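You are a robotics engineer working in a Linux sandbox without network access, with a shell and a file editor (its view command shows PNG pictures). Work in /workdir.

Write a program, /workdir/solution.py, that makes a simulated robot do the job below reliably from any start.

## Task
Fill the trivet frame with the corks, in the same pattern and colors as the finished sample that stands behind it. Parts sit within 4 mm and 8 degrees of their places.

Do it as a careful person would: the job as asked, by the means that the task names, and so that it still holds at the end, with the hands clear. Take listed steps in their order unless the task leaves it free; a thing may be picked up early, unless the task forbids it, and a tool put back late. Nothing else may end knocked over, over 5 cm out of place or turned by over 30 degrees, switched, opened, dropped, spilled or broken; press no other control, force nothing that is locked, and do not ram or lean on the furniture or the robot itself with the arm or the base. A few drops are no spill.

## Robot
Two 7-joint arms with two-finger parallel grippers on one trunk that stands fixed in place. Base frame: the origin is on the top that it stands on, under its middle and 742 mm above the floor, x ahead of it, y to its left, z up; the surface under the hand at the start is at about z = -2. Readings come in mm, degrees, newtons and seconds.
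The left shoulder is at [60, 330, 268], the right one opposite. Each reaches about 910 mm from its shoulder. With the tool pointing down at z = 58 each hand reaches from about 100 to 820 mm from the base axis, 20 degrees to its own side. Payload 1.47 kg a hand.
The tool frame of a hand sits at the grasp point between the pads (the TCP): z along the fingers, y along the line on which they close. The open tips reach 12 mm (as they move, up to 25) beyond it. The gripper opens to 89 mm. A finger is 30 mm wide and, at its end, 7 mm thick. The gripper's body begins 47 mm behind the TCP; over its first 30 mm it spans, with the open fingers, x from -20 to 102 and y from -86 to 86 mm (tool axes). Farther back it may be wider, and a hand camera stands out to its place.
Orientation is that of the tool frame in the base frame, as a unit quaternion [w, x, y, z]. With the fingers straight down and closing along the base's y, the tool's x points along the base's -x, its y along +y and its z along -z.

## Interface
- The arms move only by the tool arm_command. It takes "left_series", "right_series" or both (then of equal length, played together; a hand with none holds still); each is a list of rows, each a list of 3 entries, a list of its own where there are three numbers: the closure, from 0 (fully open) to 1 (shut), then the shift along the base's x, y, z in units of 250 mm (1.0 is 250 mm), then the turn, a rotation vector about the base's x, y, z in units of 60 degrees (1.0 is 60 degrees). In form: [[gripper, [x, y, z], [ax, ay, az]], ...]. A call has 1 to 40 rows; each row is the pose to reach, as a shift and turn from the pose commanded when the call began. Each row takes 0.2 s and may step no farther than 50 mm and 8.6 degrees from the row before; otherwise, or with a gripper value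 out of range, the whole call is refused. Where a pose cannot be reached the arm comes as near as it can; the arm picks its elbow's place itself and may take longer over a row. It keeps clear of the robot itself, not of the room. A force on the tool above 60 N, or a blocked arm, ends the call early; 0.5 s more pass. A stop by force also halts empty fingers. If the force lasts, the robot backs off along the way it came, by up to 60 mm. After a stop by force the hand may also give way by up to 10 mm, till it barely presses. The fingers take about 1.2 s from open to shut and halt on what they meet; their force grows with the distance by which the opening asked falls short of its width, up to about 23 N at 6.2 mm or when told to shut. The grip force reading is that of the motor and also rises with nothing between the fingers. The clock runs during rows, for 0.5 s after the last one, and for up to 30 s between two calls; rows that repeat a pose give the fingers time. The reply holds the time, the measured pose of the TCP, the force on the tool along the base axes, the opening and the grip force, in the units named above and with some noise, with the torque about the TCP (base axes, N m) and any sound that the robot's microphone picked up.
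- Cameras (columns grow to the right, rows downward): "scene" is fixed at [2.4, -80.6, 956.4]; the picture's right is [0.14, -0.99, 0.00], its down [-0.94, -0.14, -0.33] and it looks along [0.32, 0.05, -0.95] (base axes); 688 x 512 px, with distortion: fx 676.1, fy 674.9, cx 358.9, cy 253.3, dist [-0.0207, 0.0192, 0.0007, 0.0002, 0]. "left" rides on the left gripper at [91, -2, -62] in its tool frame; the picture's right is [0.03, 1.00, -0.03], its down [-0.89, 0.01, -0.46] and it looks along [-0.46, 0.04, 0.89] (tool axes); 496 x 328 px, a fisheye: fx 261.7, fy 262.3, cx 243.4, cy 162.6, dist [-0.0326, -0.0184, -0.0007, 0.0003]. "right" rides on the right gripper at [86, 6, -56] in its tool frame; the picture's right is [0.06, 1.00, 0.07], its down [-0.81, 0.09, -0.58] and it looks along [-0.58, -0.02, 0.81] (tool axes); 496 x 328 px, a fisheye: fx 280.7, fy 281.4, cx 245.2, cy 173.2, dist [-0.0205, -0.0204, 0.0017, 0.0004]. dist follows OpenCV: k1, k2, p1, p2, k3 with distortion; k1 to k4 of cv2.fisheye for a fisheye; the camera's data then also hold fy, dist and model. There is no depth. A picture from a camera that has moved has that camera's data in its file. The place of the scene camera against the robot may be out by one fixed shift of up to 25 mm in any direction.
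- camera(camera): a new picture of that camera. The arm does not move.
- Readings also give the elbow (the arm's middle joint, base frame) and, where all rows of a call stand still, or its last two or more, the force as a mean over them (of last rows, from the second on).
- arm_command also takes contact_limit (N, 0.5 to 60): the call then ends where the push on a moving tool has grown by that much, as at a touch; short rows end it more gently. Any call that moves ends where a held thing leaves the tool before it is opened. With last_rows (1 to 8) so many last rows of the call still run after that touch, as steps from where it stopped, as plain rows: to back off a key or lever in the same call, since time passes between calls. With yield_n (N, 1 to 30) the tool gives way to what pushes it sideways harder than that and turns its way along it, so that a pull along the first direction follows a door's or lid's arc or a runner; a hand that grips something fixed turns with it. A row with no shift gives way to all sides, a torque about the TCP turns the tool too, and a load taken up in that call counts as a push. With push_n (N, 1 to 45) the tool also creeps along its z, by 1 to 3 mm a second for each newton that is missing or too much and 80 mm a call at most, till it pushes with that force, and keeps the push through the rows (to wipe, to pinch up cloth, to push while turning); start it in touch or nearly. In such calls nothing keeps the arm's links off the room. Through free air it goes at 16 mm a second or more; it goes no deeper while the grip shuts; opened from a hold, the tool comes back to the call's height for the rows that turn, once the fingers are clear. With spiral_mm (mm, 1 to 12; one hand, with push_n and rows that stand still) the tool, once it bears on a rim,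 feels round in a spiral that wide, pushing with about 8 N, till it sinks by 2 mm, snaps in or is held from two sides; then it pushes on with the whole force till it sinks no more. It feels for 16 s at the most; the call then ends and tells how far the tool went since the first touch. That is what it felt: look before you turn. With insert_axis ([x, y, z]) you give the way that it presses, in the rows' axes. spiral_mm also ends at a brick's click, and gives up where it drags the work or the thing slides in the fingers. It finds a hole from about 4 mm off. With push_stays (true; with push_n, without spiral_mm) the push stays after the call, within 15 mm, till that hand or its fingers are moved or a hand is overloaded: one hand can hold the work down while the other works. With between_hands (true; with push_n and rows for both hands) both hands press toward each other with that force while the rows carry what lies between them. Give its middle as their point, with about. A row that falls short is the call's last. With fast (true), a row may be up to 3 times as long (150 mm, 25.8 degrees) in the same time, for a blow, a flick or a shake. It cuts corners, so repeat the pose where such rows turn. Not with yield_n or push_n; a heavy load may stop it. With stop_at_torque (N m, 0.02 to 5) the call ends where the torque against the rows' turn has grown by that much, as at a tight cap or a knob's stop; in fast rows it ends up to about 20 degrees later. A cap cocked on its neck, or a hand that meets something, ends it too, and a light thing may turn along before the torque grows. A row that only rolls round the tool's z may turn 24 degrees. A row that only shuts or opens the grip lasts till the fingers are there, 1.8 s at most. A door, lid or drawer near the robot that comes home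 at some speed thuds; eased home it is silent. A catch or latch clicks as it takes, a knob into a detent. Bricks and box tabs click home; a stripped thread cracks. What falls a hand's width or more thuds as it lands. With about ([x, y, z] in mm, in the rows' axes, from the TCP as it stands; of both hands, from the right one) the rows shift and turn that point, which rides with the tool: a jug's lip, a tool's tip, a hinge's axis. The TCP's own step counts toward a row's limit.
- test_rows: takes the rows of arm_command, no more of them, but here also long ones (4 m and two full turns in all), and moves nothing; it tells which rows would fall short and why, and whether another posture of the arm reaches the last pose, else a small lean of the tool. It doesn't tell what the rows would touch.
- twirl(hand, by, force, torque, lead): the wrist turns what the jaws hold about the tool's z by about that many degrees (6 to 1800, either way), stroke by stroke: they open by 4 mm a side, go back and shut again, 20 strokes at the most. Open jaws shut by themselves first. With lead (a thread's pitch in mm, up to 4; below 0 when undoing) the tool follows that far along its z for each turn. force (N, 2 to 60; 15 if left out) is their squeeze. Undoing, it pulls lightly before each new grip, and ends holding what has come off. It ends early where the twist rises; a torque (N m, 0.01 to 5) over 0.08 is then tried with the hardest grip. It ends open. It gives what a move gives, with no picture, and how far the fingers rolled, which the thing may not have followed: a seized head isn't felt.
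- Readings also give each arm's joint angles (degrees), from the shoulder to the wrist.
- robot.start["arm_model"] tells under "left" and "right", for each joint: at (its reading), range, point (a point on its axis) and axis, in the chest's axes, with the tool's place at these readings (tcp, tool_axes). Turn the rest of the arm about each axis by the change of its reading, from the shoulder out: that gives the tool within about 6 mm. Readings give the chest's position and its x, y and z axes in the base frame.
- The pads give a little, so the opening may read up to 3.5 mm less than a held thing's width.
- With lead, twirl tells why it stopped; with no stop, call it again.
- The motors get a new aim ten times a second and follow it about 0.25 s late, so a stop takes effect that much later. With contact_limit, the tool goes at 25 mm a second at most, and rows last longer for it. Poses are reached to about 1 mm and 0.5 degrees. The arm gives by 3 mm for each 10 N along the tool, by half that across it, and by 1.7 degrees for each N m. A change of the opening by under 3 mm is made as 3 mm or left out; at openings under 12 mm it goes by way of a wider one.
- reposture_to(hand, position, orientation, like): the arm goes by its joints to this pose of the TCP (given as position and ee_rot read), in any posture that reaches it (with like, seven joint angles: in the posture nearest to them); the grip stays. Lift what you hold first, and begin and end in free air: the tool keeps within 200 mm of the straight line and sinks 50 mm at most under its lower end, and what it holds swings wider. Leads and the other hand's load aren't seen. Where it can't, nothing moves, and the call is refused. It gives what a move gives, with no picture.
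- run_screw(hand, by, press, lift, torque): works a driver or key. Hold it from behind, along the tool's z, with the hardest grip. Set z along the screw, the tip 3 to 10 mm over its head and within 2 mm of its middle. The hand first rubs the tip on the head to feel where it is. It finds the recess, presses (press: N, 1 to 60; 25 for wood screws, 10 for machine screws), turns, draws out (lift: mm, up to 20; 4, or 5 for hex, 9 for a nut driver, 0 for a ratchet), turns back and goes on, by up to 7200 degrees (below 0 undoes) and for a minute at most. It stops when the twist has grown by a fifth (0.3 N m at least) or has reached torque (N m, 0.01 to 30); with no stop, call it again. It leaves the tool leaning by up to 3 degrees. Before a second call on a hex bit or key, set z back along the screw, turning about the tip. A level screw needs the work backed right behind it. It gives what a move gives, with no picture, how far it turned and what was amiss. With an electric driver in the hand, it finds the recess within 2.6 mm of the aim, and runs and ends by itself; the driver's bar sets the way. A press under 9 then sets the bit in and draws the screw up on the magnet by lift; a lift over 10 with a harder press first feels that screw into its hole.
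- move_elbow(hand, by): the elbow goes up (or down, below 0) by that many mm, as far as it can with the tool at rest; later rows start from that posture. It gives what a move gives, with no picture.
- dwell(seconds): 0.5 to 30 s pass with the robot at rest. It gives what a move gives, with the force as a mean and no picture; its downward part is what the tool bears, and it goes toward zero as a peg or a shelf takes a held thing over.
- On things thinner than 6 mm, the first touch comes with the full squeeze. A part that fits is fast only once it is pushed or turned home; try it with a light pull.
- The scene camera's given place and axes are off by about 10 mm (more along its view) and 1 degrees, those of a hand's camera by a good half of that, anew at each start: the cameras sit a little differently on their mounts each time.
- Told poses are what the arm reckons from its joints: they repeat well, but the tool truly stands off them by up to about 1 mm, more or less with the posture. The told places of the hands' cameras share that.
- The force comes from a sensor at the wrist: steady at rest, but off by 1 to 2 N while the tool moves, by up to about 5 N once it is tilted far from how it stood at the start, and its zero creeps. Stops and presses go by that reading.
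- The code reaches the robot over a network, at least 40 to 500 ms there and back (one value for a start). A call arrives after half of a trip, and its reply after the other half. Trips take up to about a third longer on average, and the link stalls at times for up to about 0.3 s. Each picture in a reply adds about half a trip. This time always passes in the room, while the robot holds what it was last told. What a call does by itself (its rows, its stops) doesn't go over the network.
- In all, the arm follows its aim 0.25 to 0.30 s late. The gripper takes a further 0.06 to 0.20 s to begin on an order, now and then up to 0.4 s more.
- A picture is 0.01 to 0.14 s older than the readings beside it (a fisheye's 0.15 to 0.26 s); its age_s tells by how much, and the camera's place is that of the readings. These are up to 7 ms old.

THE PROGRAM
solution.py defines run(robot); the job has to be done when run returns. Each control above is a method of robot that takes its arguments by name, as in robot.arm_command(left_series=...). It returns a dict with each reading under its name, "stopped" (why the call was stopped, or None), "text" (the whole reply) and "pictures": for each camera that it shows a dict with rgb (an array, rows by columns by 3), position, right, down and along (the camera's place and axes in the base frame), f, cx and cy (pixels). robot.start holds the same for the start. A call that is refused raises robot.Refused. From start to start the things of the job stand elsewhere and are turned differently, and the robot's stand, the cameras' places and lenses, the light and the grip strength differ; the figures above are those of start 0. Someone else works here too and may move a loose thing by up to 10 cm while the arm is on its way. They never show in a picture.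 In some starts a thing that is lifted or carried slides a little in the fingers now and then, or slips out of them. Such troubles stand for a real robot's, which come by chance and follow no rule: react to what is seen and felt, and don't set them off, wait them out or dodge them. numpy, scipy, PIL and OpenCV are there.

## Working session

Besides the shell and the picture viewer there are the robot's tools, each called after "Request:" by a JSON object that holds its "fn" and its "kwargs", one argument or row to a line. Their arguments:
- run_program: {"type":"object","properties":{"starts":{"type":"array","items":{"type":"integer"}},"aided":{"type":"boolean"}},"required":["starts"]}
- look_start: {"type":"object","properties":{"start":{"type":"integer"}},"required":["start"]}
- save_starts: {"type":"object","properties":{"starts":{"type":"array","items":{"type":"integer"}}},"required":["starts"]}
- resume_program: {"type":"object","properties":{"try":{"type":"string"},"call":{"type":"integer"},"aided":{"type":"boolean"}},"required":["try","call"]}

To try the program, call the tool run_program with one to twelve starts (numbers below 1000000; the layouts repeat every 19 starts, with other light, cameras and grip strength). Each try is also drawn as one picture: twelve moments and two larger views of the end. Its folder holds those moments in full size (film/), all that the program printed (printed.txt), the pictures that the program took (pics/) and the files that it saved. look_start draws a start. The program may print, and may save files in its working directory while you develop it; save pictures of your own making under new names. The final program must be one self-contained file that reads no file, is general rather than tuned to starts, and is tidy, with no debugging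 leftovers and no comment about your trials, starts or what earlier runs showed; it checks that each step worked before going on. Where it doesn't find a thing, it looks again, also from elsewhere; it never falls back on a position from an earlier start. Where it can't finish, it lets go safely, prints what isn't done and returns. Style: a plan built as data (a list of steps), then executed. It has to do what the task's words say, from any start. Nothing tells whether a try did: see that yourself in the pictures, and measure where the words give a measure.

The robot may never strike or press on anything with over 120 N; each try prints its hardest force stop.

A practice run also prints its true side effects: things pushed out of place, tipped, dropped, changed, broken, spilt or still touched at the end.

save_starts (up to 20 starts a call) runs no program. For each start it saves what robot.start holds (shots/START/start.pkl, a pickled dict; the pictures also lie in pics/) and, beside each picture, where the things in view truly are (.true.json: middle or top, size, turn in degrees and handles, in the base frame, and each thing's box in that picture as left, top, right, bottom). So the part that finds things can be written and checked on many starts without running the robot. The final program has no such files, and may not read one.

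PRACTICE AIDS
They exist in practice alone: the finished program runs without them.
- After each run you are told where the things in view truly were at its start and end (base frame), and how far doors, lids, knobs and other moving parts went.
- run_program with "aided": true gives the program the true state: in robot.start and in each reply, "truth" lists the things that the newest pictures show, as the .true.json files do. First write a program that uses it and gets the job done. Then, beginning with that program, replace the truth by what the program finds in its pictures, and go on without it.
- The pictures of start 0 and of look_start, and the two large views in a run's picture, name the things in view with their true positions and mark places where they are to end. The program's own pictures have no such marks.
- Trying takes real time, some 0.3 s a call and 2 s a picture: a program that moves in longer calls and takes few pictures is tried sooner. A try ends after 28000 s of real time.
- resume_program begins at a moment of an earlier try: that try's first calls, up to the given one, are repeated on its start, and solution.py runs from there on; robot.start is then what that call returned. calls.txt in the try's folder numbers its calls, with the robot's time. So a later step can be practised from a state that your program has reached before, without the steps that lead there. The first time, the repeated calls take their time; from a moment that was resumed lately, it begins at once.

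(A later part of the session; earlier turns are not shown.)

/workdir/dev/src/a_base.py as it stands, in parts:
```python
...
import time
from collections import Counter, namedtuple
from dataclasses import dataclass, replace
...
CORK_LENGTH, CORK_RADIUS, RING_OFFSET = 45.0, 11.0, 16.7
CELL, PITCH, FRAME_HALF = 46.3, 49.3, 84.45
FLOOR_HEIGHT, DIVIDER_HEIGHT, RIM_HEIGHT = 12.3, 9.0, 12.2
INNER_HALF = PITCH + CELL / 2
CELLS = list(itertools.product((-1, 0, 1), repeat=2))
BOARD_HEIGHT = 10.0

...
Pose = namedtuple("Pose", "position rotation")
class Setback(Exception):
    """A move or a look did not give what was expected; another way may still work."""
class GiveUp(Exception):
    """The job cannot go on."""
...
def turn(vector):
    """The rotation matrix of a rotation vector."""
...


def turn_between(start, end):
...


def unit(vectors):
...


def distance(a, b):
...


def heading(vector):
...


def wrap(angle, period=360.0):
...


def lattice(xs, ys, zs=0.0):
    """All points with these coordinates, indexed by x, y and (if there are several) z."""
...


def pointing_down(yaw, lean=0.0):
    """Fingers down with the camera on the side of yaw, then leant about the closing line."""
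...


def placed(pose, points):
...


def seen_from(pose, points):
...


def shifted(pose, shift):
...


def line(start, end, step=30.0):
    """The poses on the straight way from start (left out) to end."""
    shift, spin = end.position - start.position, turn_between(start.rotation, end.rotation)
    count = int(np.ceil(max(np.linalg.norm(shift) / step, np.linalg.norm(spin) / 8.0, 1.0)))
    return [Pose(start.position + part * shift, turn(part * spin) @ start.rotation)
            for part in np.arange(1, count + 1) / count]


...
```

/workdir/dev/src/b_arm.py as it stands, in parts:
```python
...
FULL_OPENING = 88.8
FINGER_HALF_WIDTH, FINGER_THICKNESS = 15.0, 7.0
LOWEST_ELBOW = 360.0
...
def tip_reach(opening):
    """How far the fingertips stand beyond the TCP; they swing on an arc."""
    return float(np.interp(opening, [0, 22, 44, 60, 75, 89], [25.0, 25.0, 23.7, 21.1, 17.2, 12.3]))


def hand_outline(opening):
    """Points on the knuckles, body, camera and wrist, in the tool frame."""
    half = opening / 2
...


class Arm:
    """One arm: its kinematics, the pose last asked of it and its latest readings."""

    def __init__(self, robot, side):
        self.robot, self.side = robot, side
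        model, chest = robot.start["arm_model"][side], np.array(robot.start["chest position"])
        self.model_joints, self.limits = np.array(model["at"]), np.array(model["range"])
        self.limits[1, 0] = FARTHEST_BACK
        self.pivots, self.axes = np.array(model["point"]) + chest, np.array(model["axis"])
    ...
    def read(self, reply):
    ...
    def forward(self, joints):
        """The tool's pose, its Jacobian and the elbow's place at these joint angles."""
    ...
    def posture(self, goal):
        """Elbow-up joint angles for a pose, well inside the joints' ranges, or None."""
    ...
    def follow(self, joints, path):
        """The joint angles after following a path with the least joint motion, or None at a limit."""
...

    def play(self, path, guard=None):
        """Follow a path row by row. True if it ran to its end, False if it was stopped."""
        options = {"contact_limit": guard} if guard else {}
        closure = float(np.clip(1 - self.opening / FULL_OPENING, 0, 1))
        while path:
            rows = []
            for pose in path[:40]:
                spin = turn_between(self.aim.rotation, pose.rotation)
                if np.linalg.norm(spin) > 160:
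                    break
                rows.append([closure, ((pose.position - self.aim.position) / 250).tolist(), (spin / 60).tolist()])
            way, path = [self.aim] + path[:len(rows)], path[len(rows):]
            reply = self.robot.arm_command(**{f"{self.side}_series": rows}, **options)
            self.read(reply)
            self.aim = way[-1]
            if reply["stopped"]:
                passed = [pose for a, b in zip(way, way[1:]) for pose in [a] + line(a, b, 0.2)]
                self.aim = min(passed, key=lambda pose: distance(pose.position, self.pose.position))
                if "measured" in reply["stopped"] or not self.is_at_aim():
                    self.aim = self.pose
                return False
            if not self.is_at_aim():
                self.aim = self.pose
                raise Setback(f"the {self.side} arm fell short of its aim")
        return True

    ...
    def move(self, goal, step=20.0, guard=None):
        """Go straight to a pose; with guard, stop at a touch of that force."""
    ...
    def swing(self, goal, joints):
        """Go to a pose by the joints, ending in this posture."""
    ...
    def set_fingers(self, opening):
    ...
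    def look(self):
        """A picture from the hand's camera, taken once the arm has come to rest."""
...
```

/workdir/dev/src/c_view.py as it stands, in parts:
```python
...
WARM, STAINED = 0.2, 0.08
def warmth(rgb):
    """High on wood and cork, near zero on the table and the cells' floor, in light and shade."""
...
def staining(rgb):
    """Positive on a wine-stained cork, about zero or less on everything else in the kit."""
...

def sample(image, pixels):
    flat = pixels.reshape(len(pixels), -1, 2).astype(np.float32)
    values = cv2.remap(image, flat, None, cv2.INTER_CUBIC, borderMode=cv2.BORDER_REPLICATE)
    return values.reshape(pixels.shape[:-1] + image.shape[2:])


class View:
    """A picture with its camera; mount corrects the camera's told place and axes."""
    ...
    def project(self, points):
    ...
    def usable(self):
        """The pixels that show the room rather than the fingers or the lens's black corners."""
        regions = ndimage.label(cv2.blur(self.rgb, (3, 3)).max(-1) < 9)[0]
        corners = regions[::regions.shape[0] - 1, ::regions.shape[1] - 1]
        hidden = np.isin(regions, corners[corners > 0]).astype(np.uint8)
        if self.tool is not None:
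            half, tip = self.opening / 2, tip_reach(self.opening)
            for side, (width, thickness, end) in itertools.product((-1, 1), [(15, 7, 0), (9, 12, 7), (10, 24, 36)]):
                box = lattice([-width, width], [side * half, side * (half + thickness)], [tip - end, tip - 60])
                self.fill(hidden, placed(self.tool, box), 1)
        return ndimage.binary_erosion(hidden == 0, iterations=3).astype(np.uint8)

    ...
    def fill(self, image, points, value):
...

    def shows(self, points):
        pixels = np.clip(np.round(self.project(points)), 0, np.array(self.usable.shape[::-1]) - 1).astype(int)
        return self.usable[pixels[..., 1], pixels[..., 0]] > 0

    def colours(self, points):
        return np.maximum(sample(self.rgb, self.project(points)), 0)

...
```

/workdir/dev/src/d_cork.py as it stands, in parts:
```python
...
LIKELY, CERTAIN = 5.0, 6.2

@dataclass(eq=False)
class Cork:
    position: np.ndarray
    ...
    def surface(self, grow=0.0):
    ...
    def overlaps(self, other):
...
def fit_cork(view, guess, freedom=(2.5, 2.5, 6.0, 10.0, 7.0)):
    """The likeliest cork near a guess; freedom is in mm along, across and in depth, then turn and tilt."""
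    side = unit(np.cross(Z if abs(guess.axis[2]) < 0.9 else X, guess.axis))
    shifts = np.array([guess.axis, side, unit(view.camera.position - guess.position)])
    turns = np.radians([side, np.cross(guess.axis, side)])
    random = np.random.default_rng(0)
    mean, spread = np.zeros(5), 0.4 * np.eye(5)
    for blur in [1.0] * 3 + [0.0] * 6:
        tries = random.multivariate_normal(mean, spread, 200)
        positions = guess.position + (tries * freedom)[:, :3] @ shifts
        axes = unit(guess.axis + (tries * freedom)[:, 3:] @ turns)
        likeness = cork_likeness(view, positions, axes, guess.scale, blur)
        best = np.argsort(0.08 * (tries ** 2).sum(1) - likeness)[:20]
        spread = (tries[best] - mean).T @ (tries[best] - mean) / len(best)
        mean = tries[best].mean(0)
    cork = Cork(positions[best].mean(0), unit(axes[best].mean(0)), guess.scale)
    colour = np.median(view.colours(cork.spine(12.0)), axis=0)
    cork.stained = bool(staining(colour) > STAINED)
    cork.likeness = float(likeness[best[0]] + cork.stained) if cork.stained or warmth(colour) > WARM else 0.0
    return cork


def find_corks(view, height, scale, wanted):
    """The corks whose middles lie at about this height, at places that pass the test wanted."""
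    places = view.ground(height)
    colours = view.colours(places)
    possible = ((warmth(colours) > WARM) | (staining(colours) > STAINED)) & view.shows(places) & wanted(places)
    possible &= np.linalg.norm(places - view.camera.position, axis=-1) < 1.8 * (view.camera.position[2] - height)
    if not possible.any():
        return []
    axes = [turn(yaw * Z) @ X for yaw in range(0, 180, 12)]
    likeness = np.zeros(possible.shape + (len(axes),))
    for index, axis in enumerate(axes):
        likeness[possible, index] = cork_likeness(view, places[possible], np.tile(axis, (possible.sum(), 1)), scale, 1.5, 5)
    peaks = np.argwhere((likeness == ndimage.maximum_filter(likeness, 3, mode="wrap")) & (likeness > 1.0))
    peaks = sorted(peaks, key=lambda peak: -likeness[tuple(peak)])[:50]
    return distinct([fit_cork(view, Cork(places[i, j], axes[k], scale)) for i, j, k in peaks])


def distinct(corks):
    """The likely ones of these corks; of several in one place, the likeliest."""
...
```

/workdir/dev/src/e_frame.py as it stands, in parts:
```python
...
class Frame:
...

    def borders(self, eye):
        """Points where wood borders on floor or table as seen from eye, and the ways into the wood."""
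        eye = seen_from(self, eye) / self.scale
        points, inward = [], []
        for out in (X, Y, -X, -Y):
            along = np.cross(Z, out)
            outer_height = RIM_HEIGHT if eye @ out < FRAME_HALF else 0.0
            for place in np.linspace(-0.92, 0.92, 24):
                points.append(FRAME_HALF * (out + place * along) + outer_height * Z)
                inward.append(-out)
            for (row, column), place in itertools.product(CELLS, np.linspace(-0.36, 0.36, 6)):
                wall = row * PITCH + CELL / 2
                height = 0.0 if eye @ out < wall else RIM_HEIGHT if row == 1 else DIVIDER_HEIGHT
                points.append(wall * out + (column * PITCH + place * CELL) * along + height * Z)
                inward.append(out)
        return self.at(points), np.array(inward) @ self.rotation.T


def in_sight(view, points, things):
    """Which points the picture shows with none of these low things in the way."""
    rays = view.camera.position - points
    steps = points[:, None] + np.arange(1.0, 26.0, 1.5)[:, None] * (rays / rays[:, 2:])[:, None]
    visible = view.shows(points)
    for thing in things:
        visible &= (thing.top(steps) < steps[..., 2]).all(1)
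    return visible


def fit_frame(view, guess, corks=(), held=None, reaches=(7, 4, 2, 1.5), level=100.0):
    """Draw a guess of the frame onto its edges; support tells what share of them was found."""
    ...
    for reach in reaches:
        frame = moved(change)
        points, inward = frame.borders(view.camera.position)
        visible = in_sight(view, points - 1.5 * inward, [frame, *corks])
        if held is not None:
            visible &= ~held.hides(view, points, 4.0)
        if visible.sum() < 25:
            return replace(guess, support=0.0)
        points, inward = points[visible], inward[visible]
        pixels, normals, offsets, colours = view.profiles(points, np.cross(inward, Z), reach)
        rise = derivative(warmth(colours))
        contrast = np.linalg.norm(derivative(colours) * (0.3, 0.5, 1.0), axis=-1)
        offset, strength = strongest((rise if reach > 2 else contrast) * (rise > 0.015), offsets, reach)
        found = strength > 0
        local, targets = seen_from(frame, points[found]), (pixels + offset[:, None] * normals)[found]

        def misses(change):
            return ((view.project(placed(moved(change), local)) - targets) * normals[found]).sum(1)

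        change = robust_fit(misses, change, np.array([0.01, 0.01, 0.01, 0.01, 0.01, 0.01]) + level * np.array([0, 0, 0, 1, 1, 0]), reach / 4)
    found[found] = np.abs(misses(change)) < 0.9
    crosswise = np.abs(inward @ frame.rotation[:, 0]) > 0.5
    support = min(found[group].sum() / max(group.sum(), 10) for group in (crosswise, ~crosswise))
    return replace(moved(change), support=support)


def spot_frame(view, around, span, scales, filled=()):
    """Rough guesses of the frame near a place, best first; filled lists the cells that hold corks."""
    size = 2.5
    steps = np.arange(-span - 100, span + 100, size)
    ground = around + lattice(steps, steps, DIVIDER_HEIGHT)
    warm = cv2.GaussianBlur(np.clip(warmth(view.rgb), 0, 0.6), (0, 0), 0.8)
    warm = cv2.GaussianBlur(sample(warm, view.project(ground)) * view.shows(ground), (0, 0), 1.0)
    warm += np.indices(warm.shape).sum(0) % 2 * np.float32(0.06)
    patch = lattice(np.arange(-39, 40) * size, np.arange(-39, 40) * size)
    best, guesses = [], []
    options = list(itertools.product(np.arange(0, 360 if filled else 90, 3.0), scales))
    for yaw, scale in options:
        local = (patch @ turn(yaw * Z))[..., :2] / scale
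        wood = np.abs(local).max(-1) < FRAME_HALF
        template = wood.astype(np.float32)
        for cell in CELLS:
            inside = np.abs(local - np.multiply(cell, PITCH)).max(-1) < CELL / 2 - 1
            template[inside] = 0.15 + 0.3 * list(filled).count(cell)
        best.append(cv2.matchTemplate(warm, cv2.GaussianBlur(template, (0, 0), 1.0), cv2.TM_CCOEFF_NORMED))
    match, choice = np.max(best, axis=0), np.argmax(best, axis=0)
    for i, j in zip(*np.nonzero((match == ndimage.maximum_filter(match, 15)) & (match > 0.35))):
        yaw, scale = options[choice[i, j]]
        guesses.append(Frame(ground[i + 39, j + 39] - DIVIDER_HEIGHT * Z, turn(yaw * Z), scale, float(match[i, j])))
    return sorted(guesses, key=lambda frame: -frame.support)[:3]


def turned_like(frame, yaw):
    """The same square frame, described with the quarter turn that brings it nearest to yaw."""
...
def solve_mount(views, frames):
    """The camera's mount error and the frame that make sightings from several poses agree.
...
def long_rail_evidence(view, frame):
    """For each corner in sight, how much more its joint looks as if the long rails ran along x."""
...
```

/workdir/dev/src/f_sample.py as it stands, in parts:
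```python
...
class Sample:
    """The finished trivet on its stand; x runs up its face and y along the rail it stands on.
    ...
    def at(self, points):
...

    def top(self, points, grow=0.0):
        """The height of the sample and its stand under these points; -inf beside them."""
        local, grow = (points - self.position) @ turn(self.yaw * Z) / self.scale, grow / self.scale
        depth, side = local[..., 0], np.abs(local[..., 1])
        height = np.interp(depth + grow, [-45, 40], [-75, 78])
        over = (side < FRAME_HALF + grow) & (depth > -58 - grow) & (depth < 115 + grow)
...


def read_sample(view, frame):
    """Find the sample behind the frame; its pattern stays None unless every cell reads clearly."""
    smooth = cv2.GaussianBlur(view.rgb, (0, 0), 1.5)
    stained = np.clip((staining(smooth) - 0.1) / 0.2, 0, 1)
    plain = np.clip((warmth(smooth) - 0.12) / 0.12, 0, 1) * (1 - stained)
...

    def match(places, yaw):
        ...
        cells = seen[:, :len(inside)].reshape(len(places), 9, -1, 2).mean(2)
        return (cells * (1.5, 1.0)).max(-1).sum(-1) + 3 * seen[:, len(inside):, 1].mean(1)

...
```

```bash
cd /workdir && python - <<'E'
p='/workdir/dev/src/a_base.py'; s=open(p).read()
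s=s.replace("BOARD_HEIGHT = 10.0","BOARD_HEIGHT = 8.0").replace("from collections import Counter, namedtuple","from collections import namedtuple")
s=s.replace('''def line(start''','''def backed(pose, by):
    return shifted(pose, -by * pose.rotation[:, 2])


def apart(a, b):
    """How unlike two poses are, a degree counting as a millimetre."""
    return distance(a.position, b.position) + float(np.linalg.norm(turn_between(a.rotation, b.rotation)))


def line(start''')
open(p,'w').write(s)

p='/workdir/dev/src/b_arm.py'; s=open(p).read()
s=s.replace("FINGER_HALF_WIDTH, FINGER_THICKNESS = 15.0, 7.0","FINGER_PARTS = [(15, 7, 0), (9, 12, 7), (10, 24, 36)]  # half width, thickness, distance from the tip")
s=s.replace("[25.0, 25.0, 23.7","[24.3, 25.0, 23.7")
s=s.replace('''class Arm:''','''def finger_clearance(pose, narrow, wide, points):
    """How far these points stay from the fingers while they move between two openings."""
    local = seen_from(pose, points)
    across, along, beyond = np.abs(local[:, 0]), np.abs(local[:, 1]), local[:, 2] - tip_reach(narrow)
    gaps = [np.max([across - width, narrow / 2 - along, along - wide / 2 - thickness, beyond + start], axis=0)
            for width, thickness, start in FINGER_PARTS]
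    return float(np.min(gaps, initial=20.0))


class Arm:''')
s=s.replace('''    def play(self''','''    def can_go(self, start, end):
        joints = self.posture(start)
        return joints is not None and self.follow(joints, line(start, end)) is not None

    def play(self''')
open(p,'w').write(s)

p='/workdir/dev/src/c_view.py'; s=open(p).read()
s=s.replace("[(15, 7, 0), (9, 12, 7), (10, 24, 36)]","FINGER_PARTS")
s=s.replace('''def sample(image''','''def kit_coloured(rgb):
    return (warmth(rgb) > WARM) | (staining(rgb) > STAINED)


def sample(image''')
a=s.index("    def shows("); b=s.index("    def colours(")
s=s[:a]+'''    def shows(self, points, corks=()):
        """Which points lie in the picture, and not behind the fingers or these corks."""
        usable = self.usable.copy()
        for cork in corks:
            self.fill(usable, cork.surface(1.5), 0)
        pixels = np.clip(np.round(self.project(points)), 0, np.array(usable.shape[::-1]) - 1).astype(int)
        return usable[pixels[..., 1], pixels[..., 0]] > 0

'''+s[b:]
open(p,'w').write(s)

p='/workdir/dev/src/d_cork.py'; s=open(p).read()
s=s.replace('''    colours = view.colours(places)
    possible = ((warmth(colours) > WARM) | (staining(colours) > STAINED)) & view''','''    possible = kit_coloured(view.colours(places)) & view''')
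s=s.replace("if cork.stained or warmth(colour) > WARM else","if kit_coloured(colour) else")
open(p,'w').write(s)

p='/workdir/dev/src/e_frame.py'; s=open(p).read()
s=s.replace('''@dataclass(eq=False)
class Frame''','''Slot = namedtuple("Slot", "cell half stained along_y")


@dataclass(eq=False)
class Frame''')
a=s.index("    def top(self"); b=s.index("    def borders")
s=s[:a]+'''    def covers(self, points, grow=0.0):
        return np.abs(seen_from(self, points)[..., :2]).max(-1) < FRAME_HALF * self.scale + grow

    def top(self, points):
        """The height of the frame under these points; -inf beside it."""
        local = np.abs(seen_from(self, points)[..., :2]) / self.scale
        on_divider = (np.abs(local - PITCH / 2) < (PITCH - CELL) / 2).any(-1)
        height = np.select([local.max(-1) > FRAME_HALF, local.max(-1) > INNER_HALF, on_divider],
                           [-np.inf, RIM_HEIGHT, DIVIDER_HEIGHT], 0.0)
        return self.position[2] + self.scale * height

    def cork_in(self, slot):
        """A cork as it is to lie in this slot."""
        along, across = (Y, X) if slot.along_y else (X, Y)
        middle = PITCH * np.append(slot.cell, 0) + slot.half * (CORK_RADIUS + 0.4) * across + CORK_RADIUS * Z
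        return Cork(self.at(middle), self.rotation @ along, self.scale, slot.stained)

'''+s[b:]
a=s.index("def in_sight"); b=s.index("        points, inward = points[visible]")
s=s[:a]+'''def fit_frame(view, guess, filled=(), corks=(), stiffness=(0, 0, 0, 100, 100, 0)):
    """Draw a guess of the frame onto its edges; support tells what share of them was found.

    The corks in the filled slots and the other corks hide edges; stiffness ties the pose to the guess."""
    def moved(change):
        return replace(guess, position=guess.position + change[:3], rotation=turn(change[3:]) @ turn(guess.yaw * Z))

    change = np.zeros(6)
    for reach in (7, 4, 2, 1.5):
        frame = moved(change)
        points, inward = frame.borders(view.camera.position)
        beside = points - 1.5 * inward
        rays = view.camera.position - beside
        steps = beside[:, None] + np.arange(1.0, 14.0)[:, None] * (rays / rays[:, 2:])[:, None]
        visible = view.shows(beside, [*map(frame.cork_in, filled), *corks]) & (frame.top(steps) < steps[..., 2]).all(1)
        if visible.sum() < 20:
            return replace(guess, support=0.0)
'''+s[b:]
s=s.replace("np.array([0.01, 0.01, 0.01, 0.01, 0.01, 0.01]) + level * np.array([0, 0, 0, 1, 1, 0])","np.add(stiffness, 0.01)")
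s=s.replace("filled lists the cells that hold corks","filled lists the slots that hold corks").replace("list(filled).count(cell)","sum(slot.cell == cell for slot in filled)")
open(p,'w').write(s)

p='/workdir/dev/src/f_sample.py'; s=open(p).read()
s=s.replace("(staining(smooth) - 0.1) / 0.2","(staining(smooth) - 0.05) / 0.15").replace("cells * (1.5, 1.0)","cells * (2.0, 1.0)")
open(p,'w').write(s)
E
cat > dev/src/g_cell.py <<'E'
# ---------------------------------------------------------------- moving about the table

PARK_HEIGHT = 520.0
TALLEST_THING = 325.0
OVER_THE_KIT = 37.0
LEEWAY = 70.0
MAST = np.array([55.0, 0.0, 0.0])
DIRECTIONS = np.array([turn(yaw * Z) @ X for yaw in range(0, 360, 15)])


class Bench:
    """What is known of the table, and how the arms get about over it."""

    def __init__(self, robot):
        self.arms = [Arm(robot, "left"), Arm(robot, "right")]
        self.out = list(self.arms)
        self.frame = self.sample = self.grip = None
        self.table = 0.0
        self.fence = np.full(len(DIRECTIONS), -1000.0)  # encloses the ground on which nothing tall stands
        self.slots, self.filled = [], set()
        self.loose, self.vacated, self.boards, self.failures = [], [], [], []

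    def fence_in(self, points):
        self.fence = np.maximum(self.fence, (points.reshape(-1, 3) @ DIRECTIONS.T).max(0))

    def arms_for(self, place):
        """The arms, first the one that has this place most nearly at an easy distance."""
        return sorted(self.arms, key=lambda arm: abs(distance(place[:2], arm.shoulder[:2]) - 350) - 150 * (arm in self.out))

    def obstacles(self, near, but=None):
        """Points on the corks and on the frame around a place."""
        corks = [cork for cork in [*self.loose, *map(self.frame.cork_in, self.filled)]
                 if cork is not but and distance(cork.position, near) < 80]
        ground = near + lattice(np.arange(-45, 45, 1.5), np.arange(-45, 45, 1.5)).reshape(-1, 3)
        ground[:, 2] = self.frame.top(ground)
        return np.vstack([ground[ground[:, 2] > self.frame.position[2]], *[cork.surface() for cork in corks]])

    def skyline(self, points):
        """The height of the tall things under these points."""
        top = np.full(points.shape[:-1], self.table + OVER_THE_KIT)
        for foot, radius, height in [(MAST, 80, 130), (0 * MAST, 60, 900)] + [(arm.shoulder, 70, 350) for arm in self.arms]:
            top[np.linalg.norm((points - foot)[..., :2], axis=-1) < radius] = height
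        if self.sample:
            return np.maximum(top, self.sample.top(points, 12.0))
        if self.frame:
            return np.maximum(top, np.where(points[..., 0] > self.frame.position[0] + 130, 200.0, top))
        return top

    def body_headroom(self, pose, opening):
        points = placed(pose, hand_outline(opening))
        return float(np.min(points[:, 2] - self.skyline(points)))

    def headroom(self, pose, opening):
        """How far the hand, with its cork if it holds one, stays over everything below it."""
        reach = tip_reach(opening) + 18.0 * bool(self.grip)
        tips = placed(pose, lattice([-15, 15], [-opening / 2 - 7, opening / 2 + 7], reach))
        highest = max([cork.position[2] + 15 for cork in self.loose], default=self.table)
        return min(self.body_headroom(pose, opening), np.min(tips[..., 2] - np.maximum(self.skyline(tips), highest)))

    def exposure(self, pose, opening):
        """How far the hand sticks out over ground on which something tall may stand."""
        points = placed(pose, np.vstack([hand_outline(opening), tip_reach(opening) * Z]))
        return float(np.max(points[points[:, 2] < self.table + TALLEST_THING] @ DIRECTIONS.T - self.fence, initial=0.0))

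    def park(self, arm):
        """Fold an arm up, high over its own side."""
        if arm not in self.out:
            return
        side = np.sign(arm.shoulder[1])
        aside = max(side * arm.shoulder[1], side * self.frame.position[1] + 200 if self.frame else 0)
        goal = Pose(np.array([arm.shoulder[0] + 260, side * aside, PARK_HEIGHT]), pointing_down(0.0))
        self.go(arm, goal)
        self.out.remove(arm)

    def travel(self, arm, goal):
        """Take a hand to a pose, with the other arm out of its way."""
        for other in self.arms:
            if other is not arm:
                self.park(other)
        self.out = [arm]
        self.go(arm, goal)

    def go(self, arm, goal):
        """Take the lowest clear way to a pose; a cork is carried at a gentle pace."""
        ends = arm.aim, goal
        needed = min(12.0, *[self.headroom(pose, arm.opening) for pose in ends]) - 3
        allowed = max(LEEWAY, *[self.exposure(pose, arm.opening) for pose in ends]) + 10

        def clear(path):
            return all(self.headroom(pose, arm.opening) >= needed and self.exposure(pose, arm.opening) <= allowed
                       for pose in path)

        def require(arrived):
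            if not arrived:
                raise Setback(f"the {arm.side} arm was stopped on its way")

        straight = line(*ends, 20.0)
        if len(straight) <= 2 and clear(straight) and arm.follow(arm.joints, straight) is not None:
            return require(arm.play(straight))
        lowest = min(pose.position[2] for pose in ends)
        for rise in (0, 20, 45, 80, 130, 200, 280):
            start, end = (shifted(pose, max(0, lowest + rise - pose.position[2]) * Z) for pose in ends)
            up, down = (line(a, b, 20.0) if apart(a, b) > 0.01 else [] for a, b in ((arm.aim, start), (end, goal)))
            first, last = arm.follow(arm.joints, up), arm.posture(end)
            if first is None or last is None or arm.follow(last, down) is None:
                continue
            for lag in (1, 3, 0.4) if self.grip else ():
                arc = [start, *arm.arc(first, last, lag), end]
                path = up + [pose for a, b in zip(arc, arc[1:]) for pose in line(a, b, 30.0)] + down
                if clear(arc) and arm.follow(arm.joints, path) is not None:
                    return require(arm.play(path))
            if clear([start, *arm.arc(first, last), end]):
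                return require(arm.play(up) and arm.swing(end, last) and arm.play(down))
        raise Setback(f"the {arm.side} arm has no clear way there")

    def look_at(self, arm, target, yaws, gap):
        """A picture of target from gap away, with the camera on the side of one of the yaws; or None."""
        sideways = unit(np.cross(Z, target - arm.shoulder))
        for yaw, lean in itertools.product(yaws, (0, 10, 20, 30, -15, -30, 40)):
            pose = backed(Pose(target, turn(lean * sideways) @ pointing_down(yaw)), gap)
            safe = self.headroom(pose, arm.opening) > 12 and self.exposure(pose, arm.opening) <= LEEWAY
            if safe and arm.posture(pose) is not None:
                try:
                    self.travel(arm, pose)
                except Setback as setback:
                    print(setback)
                    return None
                return arm.look()
        return None


E
python - <<'E'
p='/workdir/dev/src/b_arm.py'; s=open(p).read()
s=s.replace('''    def can_go(self''','''    def arc(self, first, last, lag=1):
        """The poses between two postures; with lag over 1 the wrist rolls late, under 1 early."""
        parts = np.linspace(0, 1, 3 + int(np.max(np.abs(last - first) / (3, 3, 7, 3, 7, 7, 7))))[1:-1]
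        return [self.forward(first + (last - first) * part ** np.array([1, 1, 1, 1, 1, 1, lag]))[0] for part in parts]

    def can_go(self''')
open(p,'w').write(s)
E
cat > dev/src/h_look.py <<'E'
# ---------------------------------------------------------------- finding things

OVERVIEW_GAP = 350.0
ANY_SCALE = np.arange(0.84, 1.17, 0.04)
SUPPORTED = 0.65


def best_frame(view, guesses, filled=(), corks=()):
    """The best supported fit to these guesses, or None."""
    fits = [fit_frame(view, guess, filled, corks) for guess in guesses]
    return max((fit for fit in fits if fit.support > SUPPORTED), key=lambda fit: fit.support, default=None)


def adopt_frame(bench, frame):
    bench.frame = replace(frame, rotation=turn(frame.yaw * Z))
    bench.fence_in(frame.at(lattice([-FRAME_HALF, FRAME_HALF], [-FRAME_HALF, FRAME_HALF])))


def find_frame(bench):
    """Look down from high up, from one place after the other, until the empty frame shows."""
    for x, y, yaw in [(400, 60, 0), (400, -100, 0), (330, 200, 0), (350, 0, 180), (500, 250, 0), (500, -250, 0)]:
        target = np.array([x, y, 0.0])
        view = bench.look_at(bench.arms_for(target)[0], target, [yaw], OVERVIEW_GAP)
        frame = view and best_frame(view, spot_frame(view, target + FLOOR_HEIGHT * Z, 280, ANY_SCALE))
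        if frame:
            return adopt_frame(bench, frame)
    raise GiveUp("the frame was not found")


def calibrate(bench, arm):
    """Find how a hand's camera sits, by looking at the frame from all sides and then feeling its rim."""
    for _ in range(4):
        arm.set_fingers(FULL_OPENING)
        views, sightings = [], []
        for roll, gap in [(-120, 150), (-120, 80), (0, 150), (0, 90), (120, 80), (120, 150)]:
            middle = bench.frame.position
            view = bench.look_at(arm, middle, [heading(middle - arm.shoulder) + roll], gap)
            seen = view and best_frame(view, spot_frame(view, middle, 110, ANY_SCALE))
            if seen:
                views.append(view)
                sightings.append(fit_frame(view, turned_like(seen, bench.frame.yaw), stiffness=np.zeros(6)))
                if distance(seen.position[:2], middle[:2]) > 30:
                    adopt_frame(bench, sightings[-1])
                    views, sightings = views[-1:], sightings[-1:]
        if len(views) >= 5:
            mount, frame, disagreement = solve_mount(views, sightings)
            if disagreement < 2.0 and feel_height(bench, arm, mount, frame):
                return face_long_rails(bench, views, sightings)
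        print(f"the {arm.side} camera's sightings of the frame disagree; looking again")
    raise GiveUp(f"the {arm.side} camera could not be calibrated")


def feel_height(bench, arm, mount, frame):
    """Settle the one thing that looking leaves open, the camera's height, by a light touch of the rim."""
    adopt_frame(bench, frame)
    arm.set_fingers(CORK_LENGTH * frame.scale)
    touches = [Pose(frame.at((FRAME_HALF - 6) * out + RIM_HEIGHT * Z) + tip_reach(arm.opening) * Z,
                    pointing_down(heading(frame.rotation @ -out))) for out in (X, Y, -X, -Y)]
    touches = [pose for pose in touches
               if bench.body_headroom(pose, arm.opening) > 10 and arm.can_go(backed(pose, 60), pose)]
    touch = min(touches, key=lambda pose: apart(pose, arm.aim), default=None)
    if touch is None:
        return False
    bench.travel(arm, backed(touch, 60))
    if not arm.move(backed(touch, 25), guard=2.0) or arm.move(backed(touch, -25), 1.3, guard=2.0):
        return False
    error = touch.position[2] - arm.pose.position[2]
    arm.move(backed(arm.aim, 60))
    view = arm.look()
    mount = mount - np.r_[error * Z @ view.camera.rotation, 0, 0, 0]
    frame = replace(frame, position=frame.position - error * Z)
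    seen = best_frame(View(view.picture, mount, view.tool, view.opening), [frame])
    if not seen or distance(seen.position, frame.position) > 5:
        return False
    arm.mount, bench.table = mount, frame.table
    adopt_frame(bench, frame)
    return True


def face_long_rails(bench, views, sightings):
    """Describe the frame with its long rails along y, as those of the sample are."""
    evidence = [value for view, frame in zip(views, sightings) for value in long_rail_evidence(view, frame)]
    if abs(sum(evidence)) > 0.02 * len(evidence):
        yaw = wrap(bench.frame.yaw + 90 * (sum(evidence) > 0), 180)
    else:
        yaw = 0.0
    adopt_frame(bench, turned_like(bench.frame, yaw))


def sight_frame(bench, view, held=()):
    """Bring the frame's place up to date from a picture. False if it does not show there."""
    guess = replace(bench.frame, position=bench.frame.position + (bench.table - bench.frame.table) * Z)
    corks = [*bench.loose, *held]
    frame = fit_frame(view, guess, bench.filled, corks, stiffness=(0, 0, 5, 100, 100, 0))
    if frame.support < 0.8:
        guesses = [spot for spot in spot_frame(view, guess.position, 130, [guess.scale], bench.filled)]
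        frame = best_frame(view, [frame] + [turned_like(spot, guess.yaw) for spot in guesses], bench.filled, corks)
    if frame is None or abs(frame.table - bench.table) > 4:
        return False
    adopt_frame(bench, frame)
    return True


def read_pattern(bench):
    """Read the colours and directions off the sample and lay out the frame's slots after them."""
    for ahead, aside, gap in [(120, 0, 340), (170, 0, 350), (120, 90, 350), (120, -90, 350), (60, 0, 380)]:
        target = bench.frame.position + (ahead, aside, 0)
        for arm in bench.arms_for(target):
            view = bench.look_at(arm, target, [180, 160, 200], gap)
            found = view and read_sample(view, bench.frame)
            if found and found.pattern:
                bench.sample = found
                bench.slots = [Slot(cell, half, *kind) for cell, kind in found.pattern.items() for half in (-1, 1)]
                return
    raise GiveUp("the sample's pattern could not be read")


def note_corks(bench, found):
    """Add corks to the loose ones; where they clash with older sightings, the likelier stay."""
    older = [replace(cork, likeness=min(cork.likeness, CERTAIN)) for cork in bench.loose]
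    bench.loose = distinct(found + older)
    for cork in bench.loose:
        if cork.likeness > CERTAIN:
            bench.fence_in(cork.surface())


def corks_on_table(bench, view):
    def wanted(places):
        beside = ~bench.frame.covers(places, 5.0) & np.isinf(bench.sample.top(places))
        return beside & (np.linalg.norm(places - bench.frame.position, axis=-1) < 650)

    found = find_corks(view, bench.table + 16 * bench.frame.scale, bench.frame.scale, wanted)
    return [cork for cork in found if wanted(cork.position) and cork.position[2] > bench.table]


def flat_patches(bench, views):
    """The rectangles (middle, long direction, length, width) of what lies flat and has the kit's colours."""
    step = 5.0
    ground = lattice(np.arange(-40, 800, step), bench.frame.position[1] + np.arange(-620, 620, step), bench.table + 10)
    shown = np.array([view.shows(ground) for view in views])
    coloured = np.array([kit_coloured(view.colours(ground)) for view in views]) & shown
    flat = (coloured.sum(0) > 0.7 * shown.sum(0)) & ~bench.frame.covers(ground, 12) & np.isinf(bench.sample.top(ground, 8))
    labels, count = ndimage.label(ndimage.binary_opening(flat))
    patches = []
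    for label in range(1, count + 1):
        points = ground[labels == label]
        middle, sides, yaw = cv2.minAreaRect(points[:, :2].astype(np.float32))
        length, width = max(sides) + step, min(sides) + step
        if length < 380:
            patches.append(Patch(np.append(middle, points[0, 2]), turn((yaw + 90 * (sides[1] > sides[0])) * Z),
                                 length, width, len(points) * step ** 2 / (length * width)))
    return sorted(patches, key=lambda patch: distance(patch.position, bench.frame.position))


Patch = namedtuple("Patch", "position rotation length width fullness")


def lacking(bench, stained):
    """How many more corks of a colour the open slots need than are known to lie about."""
    return (sum(slot.stained == stained for slot in bench.slots if slot not in bench.filled)
            - sum(cork.stained == stained for cork in bench.loose))


def survey(bench):
    """Find the loose corks: first from high up, then close by over everything flat that may hold some."""
    views = []
    for arm in bench.arms_for(bench.frame.position):
        arm.set_fingers(FULL_OPENING)
        y = bench.frame.position[1] + 170 * np.sign(arm.shoulder[1])
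        for x, yaws in [(340, [180, 160, 200]), (470, [0])]:
            views += filter(None, [bench.look_at(arm, np.array([x, y, bench.table]), yaws, OVERVIEW_GAP)])
    for view in views:
        note_corks(bench, corks_on_table(bench, view))
    patches = flat_patches(bench, views)
    boards = [patch for patch in patches if patch.width > 100 and patch.fullness > 0.75][:2]
    for board in boards:
        bench.fence_in(placed(board, lattice([-0.5, 0.5], [-0.5, 0.5]) * (board.length, board.width, 0)))
    for patch in boards + [patch for patch in patches if patch.width <= 100]:
        if patch.width <= 100 and max(lacking(bench, False), lacking(bench, True)) <= 0:
            break
        count = int(patch.length / 100) + 1
        for place in (np.arange(count) + 0.5) / count - 0.5:
            look_closely(bench, placed(patch, place * patch.length * X), heading(patch.rotation[:, 0]) + 180 * (place > 0))


def look_closely(bench, target, yaw):
    for gap in (125, 200, OVERVIEW_GAP):
        arm = min(bench.arms, key=lambda arm: distance(arm.shoulder, target))
        view = bench.look_at(arm, target, yaw + np.array([0, 180, 90, -90]), gap)
        if view:
            return note_corks(bench, corks_on_table(bench, view))


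def misfit(bench, cork, slot):
    """How far a cork is from lying in a slot, as a share of what is allowed."""
    meant = bench.frame.cork_in(slot)
    angle = np.degrees(np.arcsin(min(1.0, np.linalg.norm(np.cross(cork.axis, meant.axis)))))
    return max(distance(cork.position, meant.position) / 3.2, angle / 6.5) + 100 * (cork.stained != slot.stained)


def check_cell(bench, view, cell):
    """See which of a cell's slots hold their corks; whatever else lies there counts as loose."""
    frame = bench.frame
    slots = [slot for slot in bench.slots if slot.cell == cell]

    def within(places):
        return np.abs(seen_from(frame, places)[..., :2] / frame.scale - np.multiply(cell, PITCH)).max(-1) < PITCH / 2

    found = [fit_cork(view, frame.cork_in(slot), (1.5, 1.5, 3.0, 4.0, 5.0)) for slot in slots]
    for height in (14, 24, 33):
        found += find_corks(view, frame.at(height * Z)[2], frame.scale, within)
    found = [cork for cork in distinct(found) if within(cork.position)]
    bench.filled -= set(slots)
    bench.filled |= {slot for slot in slots if any(misfit(bench, cork, slot) < 1 for cork in found)}
    bench.loose = [cork for cork in bench.loose if not within(cork.position)]
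    bench.loose += [cork for cork in found if not any(cork.overlaps(frame.cork_in(slot)) for slot in bench.filled)]
    debug("check", cell, [(np.round(seen_from(frame, c.position) - seen_from(frame, frame.cork_in(min(slots, key=lambda s: misfit(bench, c, s))).position), 1), round(c.likeness, 1), round(min(misfit(bench, c, s) for s in slots), 2)) for c in found], round(frame.support, 2))


E
cat > dev/src/i_hand.py <<'E'
# ---------------------------------------------------------------- handling corks

GRIP_DEPTH = 7.0
HOVER = 52.0
LEANS = (0, 10, -10, 20, -20, 30, -30, 40, -40)
HIGHEST_FALL = 7.0

Grip = namedtuple("Grip", "arm cork pose width opening by_ends")


def hand_rotation(closing_line, lean):
    """Fingers as nearly down as they can be while closing along this line, then leant about it."""
    camera_side = unit(np.cross(Z, closing_line))
    return np.array([camera_side, closing_line, np.cross(camera_side, closing_line)]).T @ turn(lean * Y)


def awkwardness(bench, arm, pose, opening):
    """A cost for working in this pose: leaning, sticking out, being far from the last pose or having failed."""
    if bench.body_headroom(pose, opening) < 3:
        return np.inf
    lean = np.degrees(np.arccos(min(1.0, -pose.rotation[2, 2])))
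    roll = abs(wrap(heading(pose.position - arm.shoulder) - heading(pose.rotation[:, 0])))
    failed = sum(4.0 * (apart(pose, other) < 12) + 1.5 * (distance(pose.position, other.position) < 25)
                 for other in bench.failures)
    return (lean / 8 + max(0.0, bench.exposure(pose, opening) - 45) / 8 + max(0.0, roll - 140) / 20
            + apart(pose, arm.aim) / 200 + failed)


def grips(bench, arm, cork, by_ends):
    """The ways in which the fingers get at a cork, by its ends or its sides, each with a cost."""
    upright = abs(cork.axis[2]) > 0.7
    if by_ends and upright:
        return
    level = unit(cork.axis * (1, 1, abs(cork.axis[2]) > 0.07))
    lines = [level] if by_ends else DIRECTIONS[:12:2] if upright else [unit(np.cross(Z, level))]
    width = (CORK_LENGTH if by_ends else 2 * CORK_RADIUS) * cork.scale
    depth = tip_reach(width) + (CORK_RADIUS * cork.scale - GRIP_DEPTH if by_ends else -3.0)
    obstacles = bench.obstacles(cork.position, but=cork)
    for closing_line, sense, lean in itertools.product(lines, (1, -1), LEANS):
        rotation = hand_rotation(sense * closing_line, lean)
        centred = Pose(cork.position - depth * rotation[:, 2], rotation)
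        cost = awkwardness(bench, arm, centred, width + 12)
        for shift, spare in itertools.product((0, 5, -5), (12, 6)) if cost < np.inf else ():
            pose = shifted(centred, shift * rotation[:, 0])
            lowest = placed(pose, lattice([-15, 15], [0], tip_reach(width)))[..., 2].min()
            room = min(finger_clearance(pose, width, width + spare, obstacles),
                       lowest - cork.position[2] + CORK_RADIUS * cork.scale)
            if room > 0.5:
                yield (cost + abs(shift) / 4 + (12 - spare) / 4 + max(0.0, 3 - room),
                       Grip(arm, cork, pose, width, width + spare, by_ends))


def best_grip(options):
    """The cheapest of these grips that the arm can reach, or None."""
    for _, grip in sorted(options, key=lambda option: option[0]):
        if grip.arm.can_go(backed(grip.pose, HOVER), grip.pose):
            return grip
    return None


def pick(bench, planned):
    """Hover over a cork, see exactly how it lies now, and take it up."""
    arm = planned.arm
    bench.failures.append(planned.pose)
    arm.set_fingers(planned.opening)
    bench.travel(arm, backed(planned.pose, HOVER))
    view = arm.look()
    bench.loose = [cork for cork in bench.loose if not cork.overlaps(planned.cork)]
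    note_corks(bench, [fit_cork(view, planned.cork), *corks_on_table(bench, view)])
    options = [(cost, grip) for cork in bench.loose if cork.likeness > CERTAIN and cork.stained == planned.cork.stained
               and distance(cork.position, planned.cork.position) < 15
               for cost, grip in grips(bench, arm, cork, planned.by_ends) if apart(grip.pose, planned.pose) < 30]
    bench.failures.pop()
    grip = best_grip((cost - 4.0 * (apart(grip.pose, planned.pose) < 12), grip) for cost, grip in options)
    bench.failures.append(planned.pose)
    if grip is None:
        raise Setback("the cork does not lie as expected")
    debug("pick", arm.side, grip.cork.position, round(grip.cork.likeness, 1), "moved", grip.cork.position - planned.cork.position, "z", grip.pose.rotation[:, 2], grip.by_ends, seen_from(grip.pose, grip.cork.position), round(grip.opening))
    arm.set_fingers(grip.opening)
    if not (arm.move(backed(grip.pose, 16), guard=3.0) and arm.move(grip.pose, 2.0, guard=2.5)):
        raise Setback("the fingers met something on their way down")
    arm.set_fingers(grip.width - 8)
    if abs(arm.width - grip.width) > 3.5:
        arm.set_fingers(grip.opening)
        raise Setback(f"the fingers did not close on the cork as expected")
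    bench.grip = grip
    bench.loose.remove(grip.cork)
    bench.failures.pop()
    if not arm.move(shifted(grip.pose, 32 * Z), 8.0):
        raise Setback("the cork did not come up")
    if grip.by_ends and not bench.frame.covers(grip.cork.position, 40) and abs(grip.cork.axis[2]) < 0.07:
        bench.vacated.append(grip.cork)


def release_pose(bench, arm, slot, held):
    """The best pose for letting go, into a slot, a cork held at this place in the tool frame; or None."""
    meant = bench.frame.cork_in(slot)
    length, obstacles = CORK_LENGTH * meant.scale, bench.obstacles(meant.position)
    options = []
    for sense, lean in itertools.product((1, -1), (0, 7, -7, 14, -14, 21, -21, 28, -28)):
        rotation = hand_rotation(sense * meant.axis, lean)
        for fall in np.arange(0.3, HIGHEST_FALL + max(0, tip_reach(length) + 4 - held[2]), 0.5):
            pose = Pose(meant.position + fall * Z - rotation @ held, rotation)
            if finger_clearance(pose, length - 2, length + 4, obstacles) > 0.5:
                options.append((fall + awkwardness(bench, arm, pose, length), pose))
                break
    for cost, pose in sorted(options, key=lambda option: option[0]):
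        if cost < np.inf and arm.can_go(shifted(pose, 45 * Z), pose):
            return pose
    return None


def see_held(bench, view, held):
    """Where the cork sits in the tool frame now; it may have slid in the fingers."""
    guess = replace(bench.grip.cork, position=placed(view.tool, held), axis=view.tool.rotation[:, 1])
    cork = max((fit_cork(view, guess, (1.0, slide, slide, 2.0, 2.0)) for slide in (2.0, 6.0)), key=lambda fit: fit.likeness)
    if cork.likeness < LIKELY:
        raise Setback("the cork does not show between the fingers")
    return cork


def seat(bench, slot):
    """Lower the held cork into a slot, let it go and see how it lies."""
    grip, arm = bench.grip, bench.grip.arm
    held = seen_from(grip.pose, grip.cork.position)

    def aim():
        pose = release_pose(bench, arm, slot, held)
        if pose is None:
            raise Setback("the slot cannot be reached")
        return pose

    def height():
        return placed(arm.pose, held)[2] - bench.frame.cork_in(slot).position[2]

    goal, touches = aim(), 0
    for _ in range(8):
        if distance(goal.position[:2], arm.aim.position[:2]) > 4 or apart(goal, arm.aim) > 45:
            if height() < 25:
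                arm.move(shifted(arm.aim, (28 - height()) * Z), 8.0)
            bench.travel(arm, shifted(goal, 30 * Z))
        view = arm.look()
        cork = see_held(bench, view, held)
        held = seen_from(view.tool, cork.position)
        if not sight_frame(bench, view, [cork]):
            raise Setback("the frame does not show where it was")
        goal = aim()
        debug("seat", slot[:2], "held", held, round(cork.likeness, 1), "frame", bench.frame.position, round(bench.frame.yaw, 1), round(bench.frame.support, 2), "off", seen_from(arm.pose, goal.position), "z", goal.rotation[:, 2])
        if distance(goal.position[:2], arm.aim.position[:2]) > 4 or apart(goal, arm.aim) > 45:
            continue
        if touches:
            arm.move(shifted(arm.aim, 5 * Z))
        arrived = lower(arm, goal, 15 - (height() - arm.pose.position[2] + goal.position[2]))
        debug("  down", arrived, "height", round(height(), 1), "off", seen_from(arm.pose, goal.position))
        if arm.width < grip.width - 4:
            raise Setback("the cork slipped out")
        touches += 1
        if arrived or height() < 6 or (touches >= 3 and height() < 14):
            break
    else:
        raise Setback("the cork does not go into its slot")
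    let_go(bench)
    view = arm.look()
    bench.filled.add(slot)
    if sight_frame(bench, view):
        check_cell(bench, view, slot.cell)


def lower(arm, goal, pause):
    """Go down to a pose until a touch; at the height pause over it, make up for the joints' slack."""
    above = shifted(goal, pause * Z)
    if not arm.move(above, 4.0, guard=2.5):
        return False
    slack = (above.position - arm.pose.position) * (1, 1, 0)
    return arm.move(shifted(goal, slack), 1.5, guard=2.0)


def let_go(bench):
    arm = bench.grip.arm
    arm.set_fingers(bench.grip.width + 4)
    bench.grip = None
    arm.move(backed(arm.aim, 12), 4.0)
    arm.opening = FULL_OPENING
    arm.move(shifted(arm.aim, 35 * Z))


def lay_aside(bench, for_arms=()):
    """Put the held cork down where another has lain, within easy reach of one of these arms if any are named."""
    grip, arm = bench.grip, bench.grip.arm
    held = seen_from(grip.pose, grip.cork.position)
    options = []
    for place, sense in itertools.product(bench.vacated, (0, 180)):
        taken = any(distance(cork.position, place.position) < 45 for cork in bench.loose)
        if not taken and not bench.frame.covers(place.position, 40):
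            level = unit(grip.cork.axis * (1, 1, 0))
            levelled = turn(np.degrees(np.cross(grip.cork.axis, level))) @ grip.pose.rotation
            rotation = turn((heading(place.axis) + sense - heading(level)) * Z) @ levelled
            if grip.by_ends:
                rotation = hand_rotation(rotation[:, 1], 0)
            pose = Pose(place.position - rotation @ held, rotation)
            options.append((awkwardness(bench, arm, pose, grip.width), pose, place))
    for cost, pose, place in sorted(options, key=lambda option: option[0]):
        handy = not for_arms or any(best_grip(grips(bench, other, place, True)) for other in for_arms)
        if cost < np.inf and arm.can_go(shifted(pose, 45 * Z), pose) and handy:
            bench.travel(arm, shifted(pose, 35 * Z))
            lower(arm, pose, 8.0)
            let_go(bench)
            bench.loose.append(replace(place, stained=grip.cork.stained))
            return note_corks(bench, corks_on_table(bench, arm.look()))
    raise Setback("there is no place to lay the cork aside")


E
cat > dev/src/j_job.py <<'E'
# ---------------------------------------------------------------- the job

Step = namedtuple("Step", "purpose action arguments", defaults=[()])


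def bring_cork(bench, slots):
    """Bring a cork to one of a cell's open slots, or to where it can be taken there next."""
    scale, stained = bench.frame.scale, slots[0].stained
    held = (tip_reach(CORK_LENGTH * scale) + CORK_RADIUS * scale - GRIP_DEPTH) * Z
    able = [arm for arm in bench.arms if any(release_pose(bench, arm, slot, held) for slot in slots)]
    if not able:
        raise Setback("neither arm can reach the cell")
    if not any(cork.stained == stained for cork in bench.loose):
        survey(bench)
    corks = [cork for cork in bench.loose if cork.stained == stained]

    def options(arms, by_ends):
        return [(cost + max(0.0, CERTAIN - cork.likeness), grip) for cork in corks for arm in arms
                if np.sign(arm.shoulder[1]) * cork.position[1] > -200
                for cost, grip in grips(bench, arm, cork, by_ends)]

    grip = best_grip(options(able, True))
    if grip:
        slots = [slot for slot in slots if release_pose(bench, grip.arm, slot, held)]
        pick(bench, grip)
        return seat(bench, min(slots, key=lambda slot: distance(bench.frame.cork_in(slot).position, grip.arm.shoulder)))
    grip = best_grip(options(bench.arms, True) + options(bench.arms, False))
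    if not grip:
        raise Setback("no fitting cork can be taken")
    pick(bench, grip)
    lay_aside(bench, able)


def recover(bench):
    for arm in bench.out:
        if bench.grip and arm.width < bench.grip.width - 4:
            bench.grip = None
        if bench.headroom(arm.aim, arm.opening) < 10:
            arm.move(shifted(arm.aim, 40 * Z))
        if bench.grip:
            lay_aside(bench)


def fill_cell(bench, cell):
    for _ in range(8):
        slots = [slot for slot in bench.slots if slot.cell == cell and slot not in bench.filled]
        if not slots:
            return
        try:
            bring_cork(bench, slots)
        except Setback as setback:
            print(f"cell {cell}: {setback}")
            recover(bench)


def withdraw(bench):
    for arm in bench.arms:
        bench.park(arm)


def preparation(bench):
    return [Step("fold the arms away", withdraw),
            Step("find the frame", find_frame),
            *[Step(f"calibrate the {arm.side} camera", calibrate, (arm,)) for arm in bench.arms],
            Step("read the sample", read_pattern),
            Step("find the corks", survey)]


def filling(bench):
    def order(slot):
        return slot.stained, min(distance(bench.frame.cork_in(slot).position, arm.shoulder) for arm in bench.arms)

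    cells = dict.fromkeys(slot.cell for slot in sorted(bench.slots, key=order))
    return [Step(f"fill cell {cell}", fill_cell, (cell,)) for cell in cells]


def execute(bench, plan):
    for step in plan:
        print(step.purpose)
        step.action(bench, *step.arguments)


def run(robot):
    bench = Bench(robot)
    execute(bench, preparation(bench))
    execute(bench, filling(bench))
    withdraw(bench)
    print("filled", len(bench.filled))
E
cat > dev/rec.py <<'E'


class _Rec:
    def __init__(s, robot):
        s._r = robot; s.start = robot.start; s.Refused = robot.Refused; s.log = [('start', {}, dict(robot.start))]
    def __getattr__(s, name):
        def call(**kw):
            try: r = getattr(s._r, name)(**kw)
            except s.Refused as e:
                s.log.append((name, kw, str(e))); print('  #REFUSED', name, e); raise
            s.log.append((name, kw, dict(r)))
            extra = [l[:150] for l in r.get('text', '').split('\n') if not l.startswith(('t:', 'left', 'right', 'chest', 'taken', 'pictures', 'hardest', 'stops so', 'head')) and 'as much as was asked' not in l]
            if extra: print('  #', name, extra)
            for h in ('left', 'right'):
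                if h + '_elbow' in r and (r[h + '_elbow'][2] < 380 or r[h + '_elbow'][0] < -100): print('  # elbow', h, r[h + '_elbow'])
            return r
        return call
_run = run
_views = []
_look = Arm.look
_init = Bench.__init__
def _keep(self, robot):
    global _bench
    _bench = self; _init(self, robot)
Bench.__init__ = _keep
def _state():
    b = _bench; f = b.frame; s = b.sample; ck = lambda cs: [(c.position, c.axis, c.scale, c.stained, c.likeness) for c in cs]
    return dict(frame=f and (f.position, f.rotation, f.scale), sample=s and (s.position, s.yaw, s.scale, s.pattern), table=b.table, fence=b.fence, slots=[tuple(x) for x in b.slots], filled=[tuple(x) for x in b.filled],
                loose=ck(b.loose), vacated=ck(b.vacated), mounts=[a.mount for a in b.arms], holding=bool(b.grip))
def _logged(self):
    import sys
    v = _look(self); f = sys._getframe(1)
    if f.f_code.co_name == 'look_at': f = f.f_back
    _views.append(dict(call=len(self.robot.log) - 1, side=self.side, mount=self.mount.copy(), tool=tuple(self.pose), opening=self.width, tag=f.f_code.co_name, state=_state())); return v
Arm.look = _logged
def debug(*a): print('   ', *a)
def run(robot):
    import pickle, traceback, builtins
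    rec = _Rec(robot)
    np.set_printoptions(precision=1, suppress=True, linewidth=200, legacy='1.25')
    globals()['print'] = lambda *a: builtins.print(f'[{len(rec.log) - 1}]', *a)
    try: _run(rec)
    except Exception: builtins.print(traceback.format_exc())
    finally:
        print('cpu', round(time.process_time()))
        pickle.dump((rec.log, _views), open('log.pkl', 'wb')); builtins.print('\n' * 3000)
E
cat >> dev/h.py <<'E'
def restore(log,v):
    class R: start=dict(log[0][2])
    last=[r for n,k,r in log[:v.call] if isinstance(r,dict) and 'left_position' in r][-1]; R.start.update({k:x for k,x in last.items() if k.startswith(('left','right'))})
    b=Bench(R); s=v.extra['state']; b.frame=s['frame'] and Frame(*s['frame']); b.sample=s['sample'] and Sample(*s['sample']); b.table=s['table']; b.fence=s['fence']
    b.slots=[Slot(*x) for x in s['slots']]; b.filled={Slot(*x) for x in s['filled']}; b.loose=[Cork(*x) for x in s['loose']]; b.vacated=[Cork(*x) for x in s['vacated']]
    for a,m in zip(b.arms,s['mounts']): a.mount=m; a.opening=a.width
    b.out=[a for a in b.arms if a.side==v.side]
    return b
debug=print
E
cat > dev/build.sh <<'E'
#!/bin/sh
cd /workdir; cat dev/src/*.py "$@" > solution.py; python -m pyflakes solution.py 2>/dev/null; python -c "import ast;ast.parse(open('/workdir/solution.py').read())"
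E
chmod +x dev/build.sh; dev/build.sh dev/rec.py
```

```text
(no output)
```

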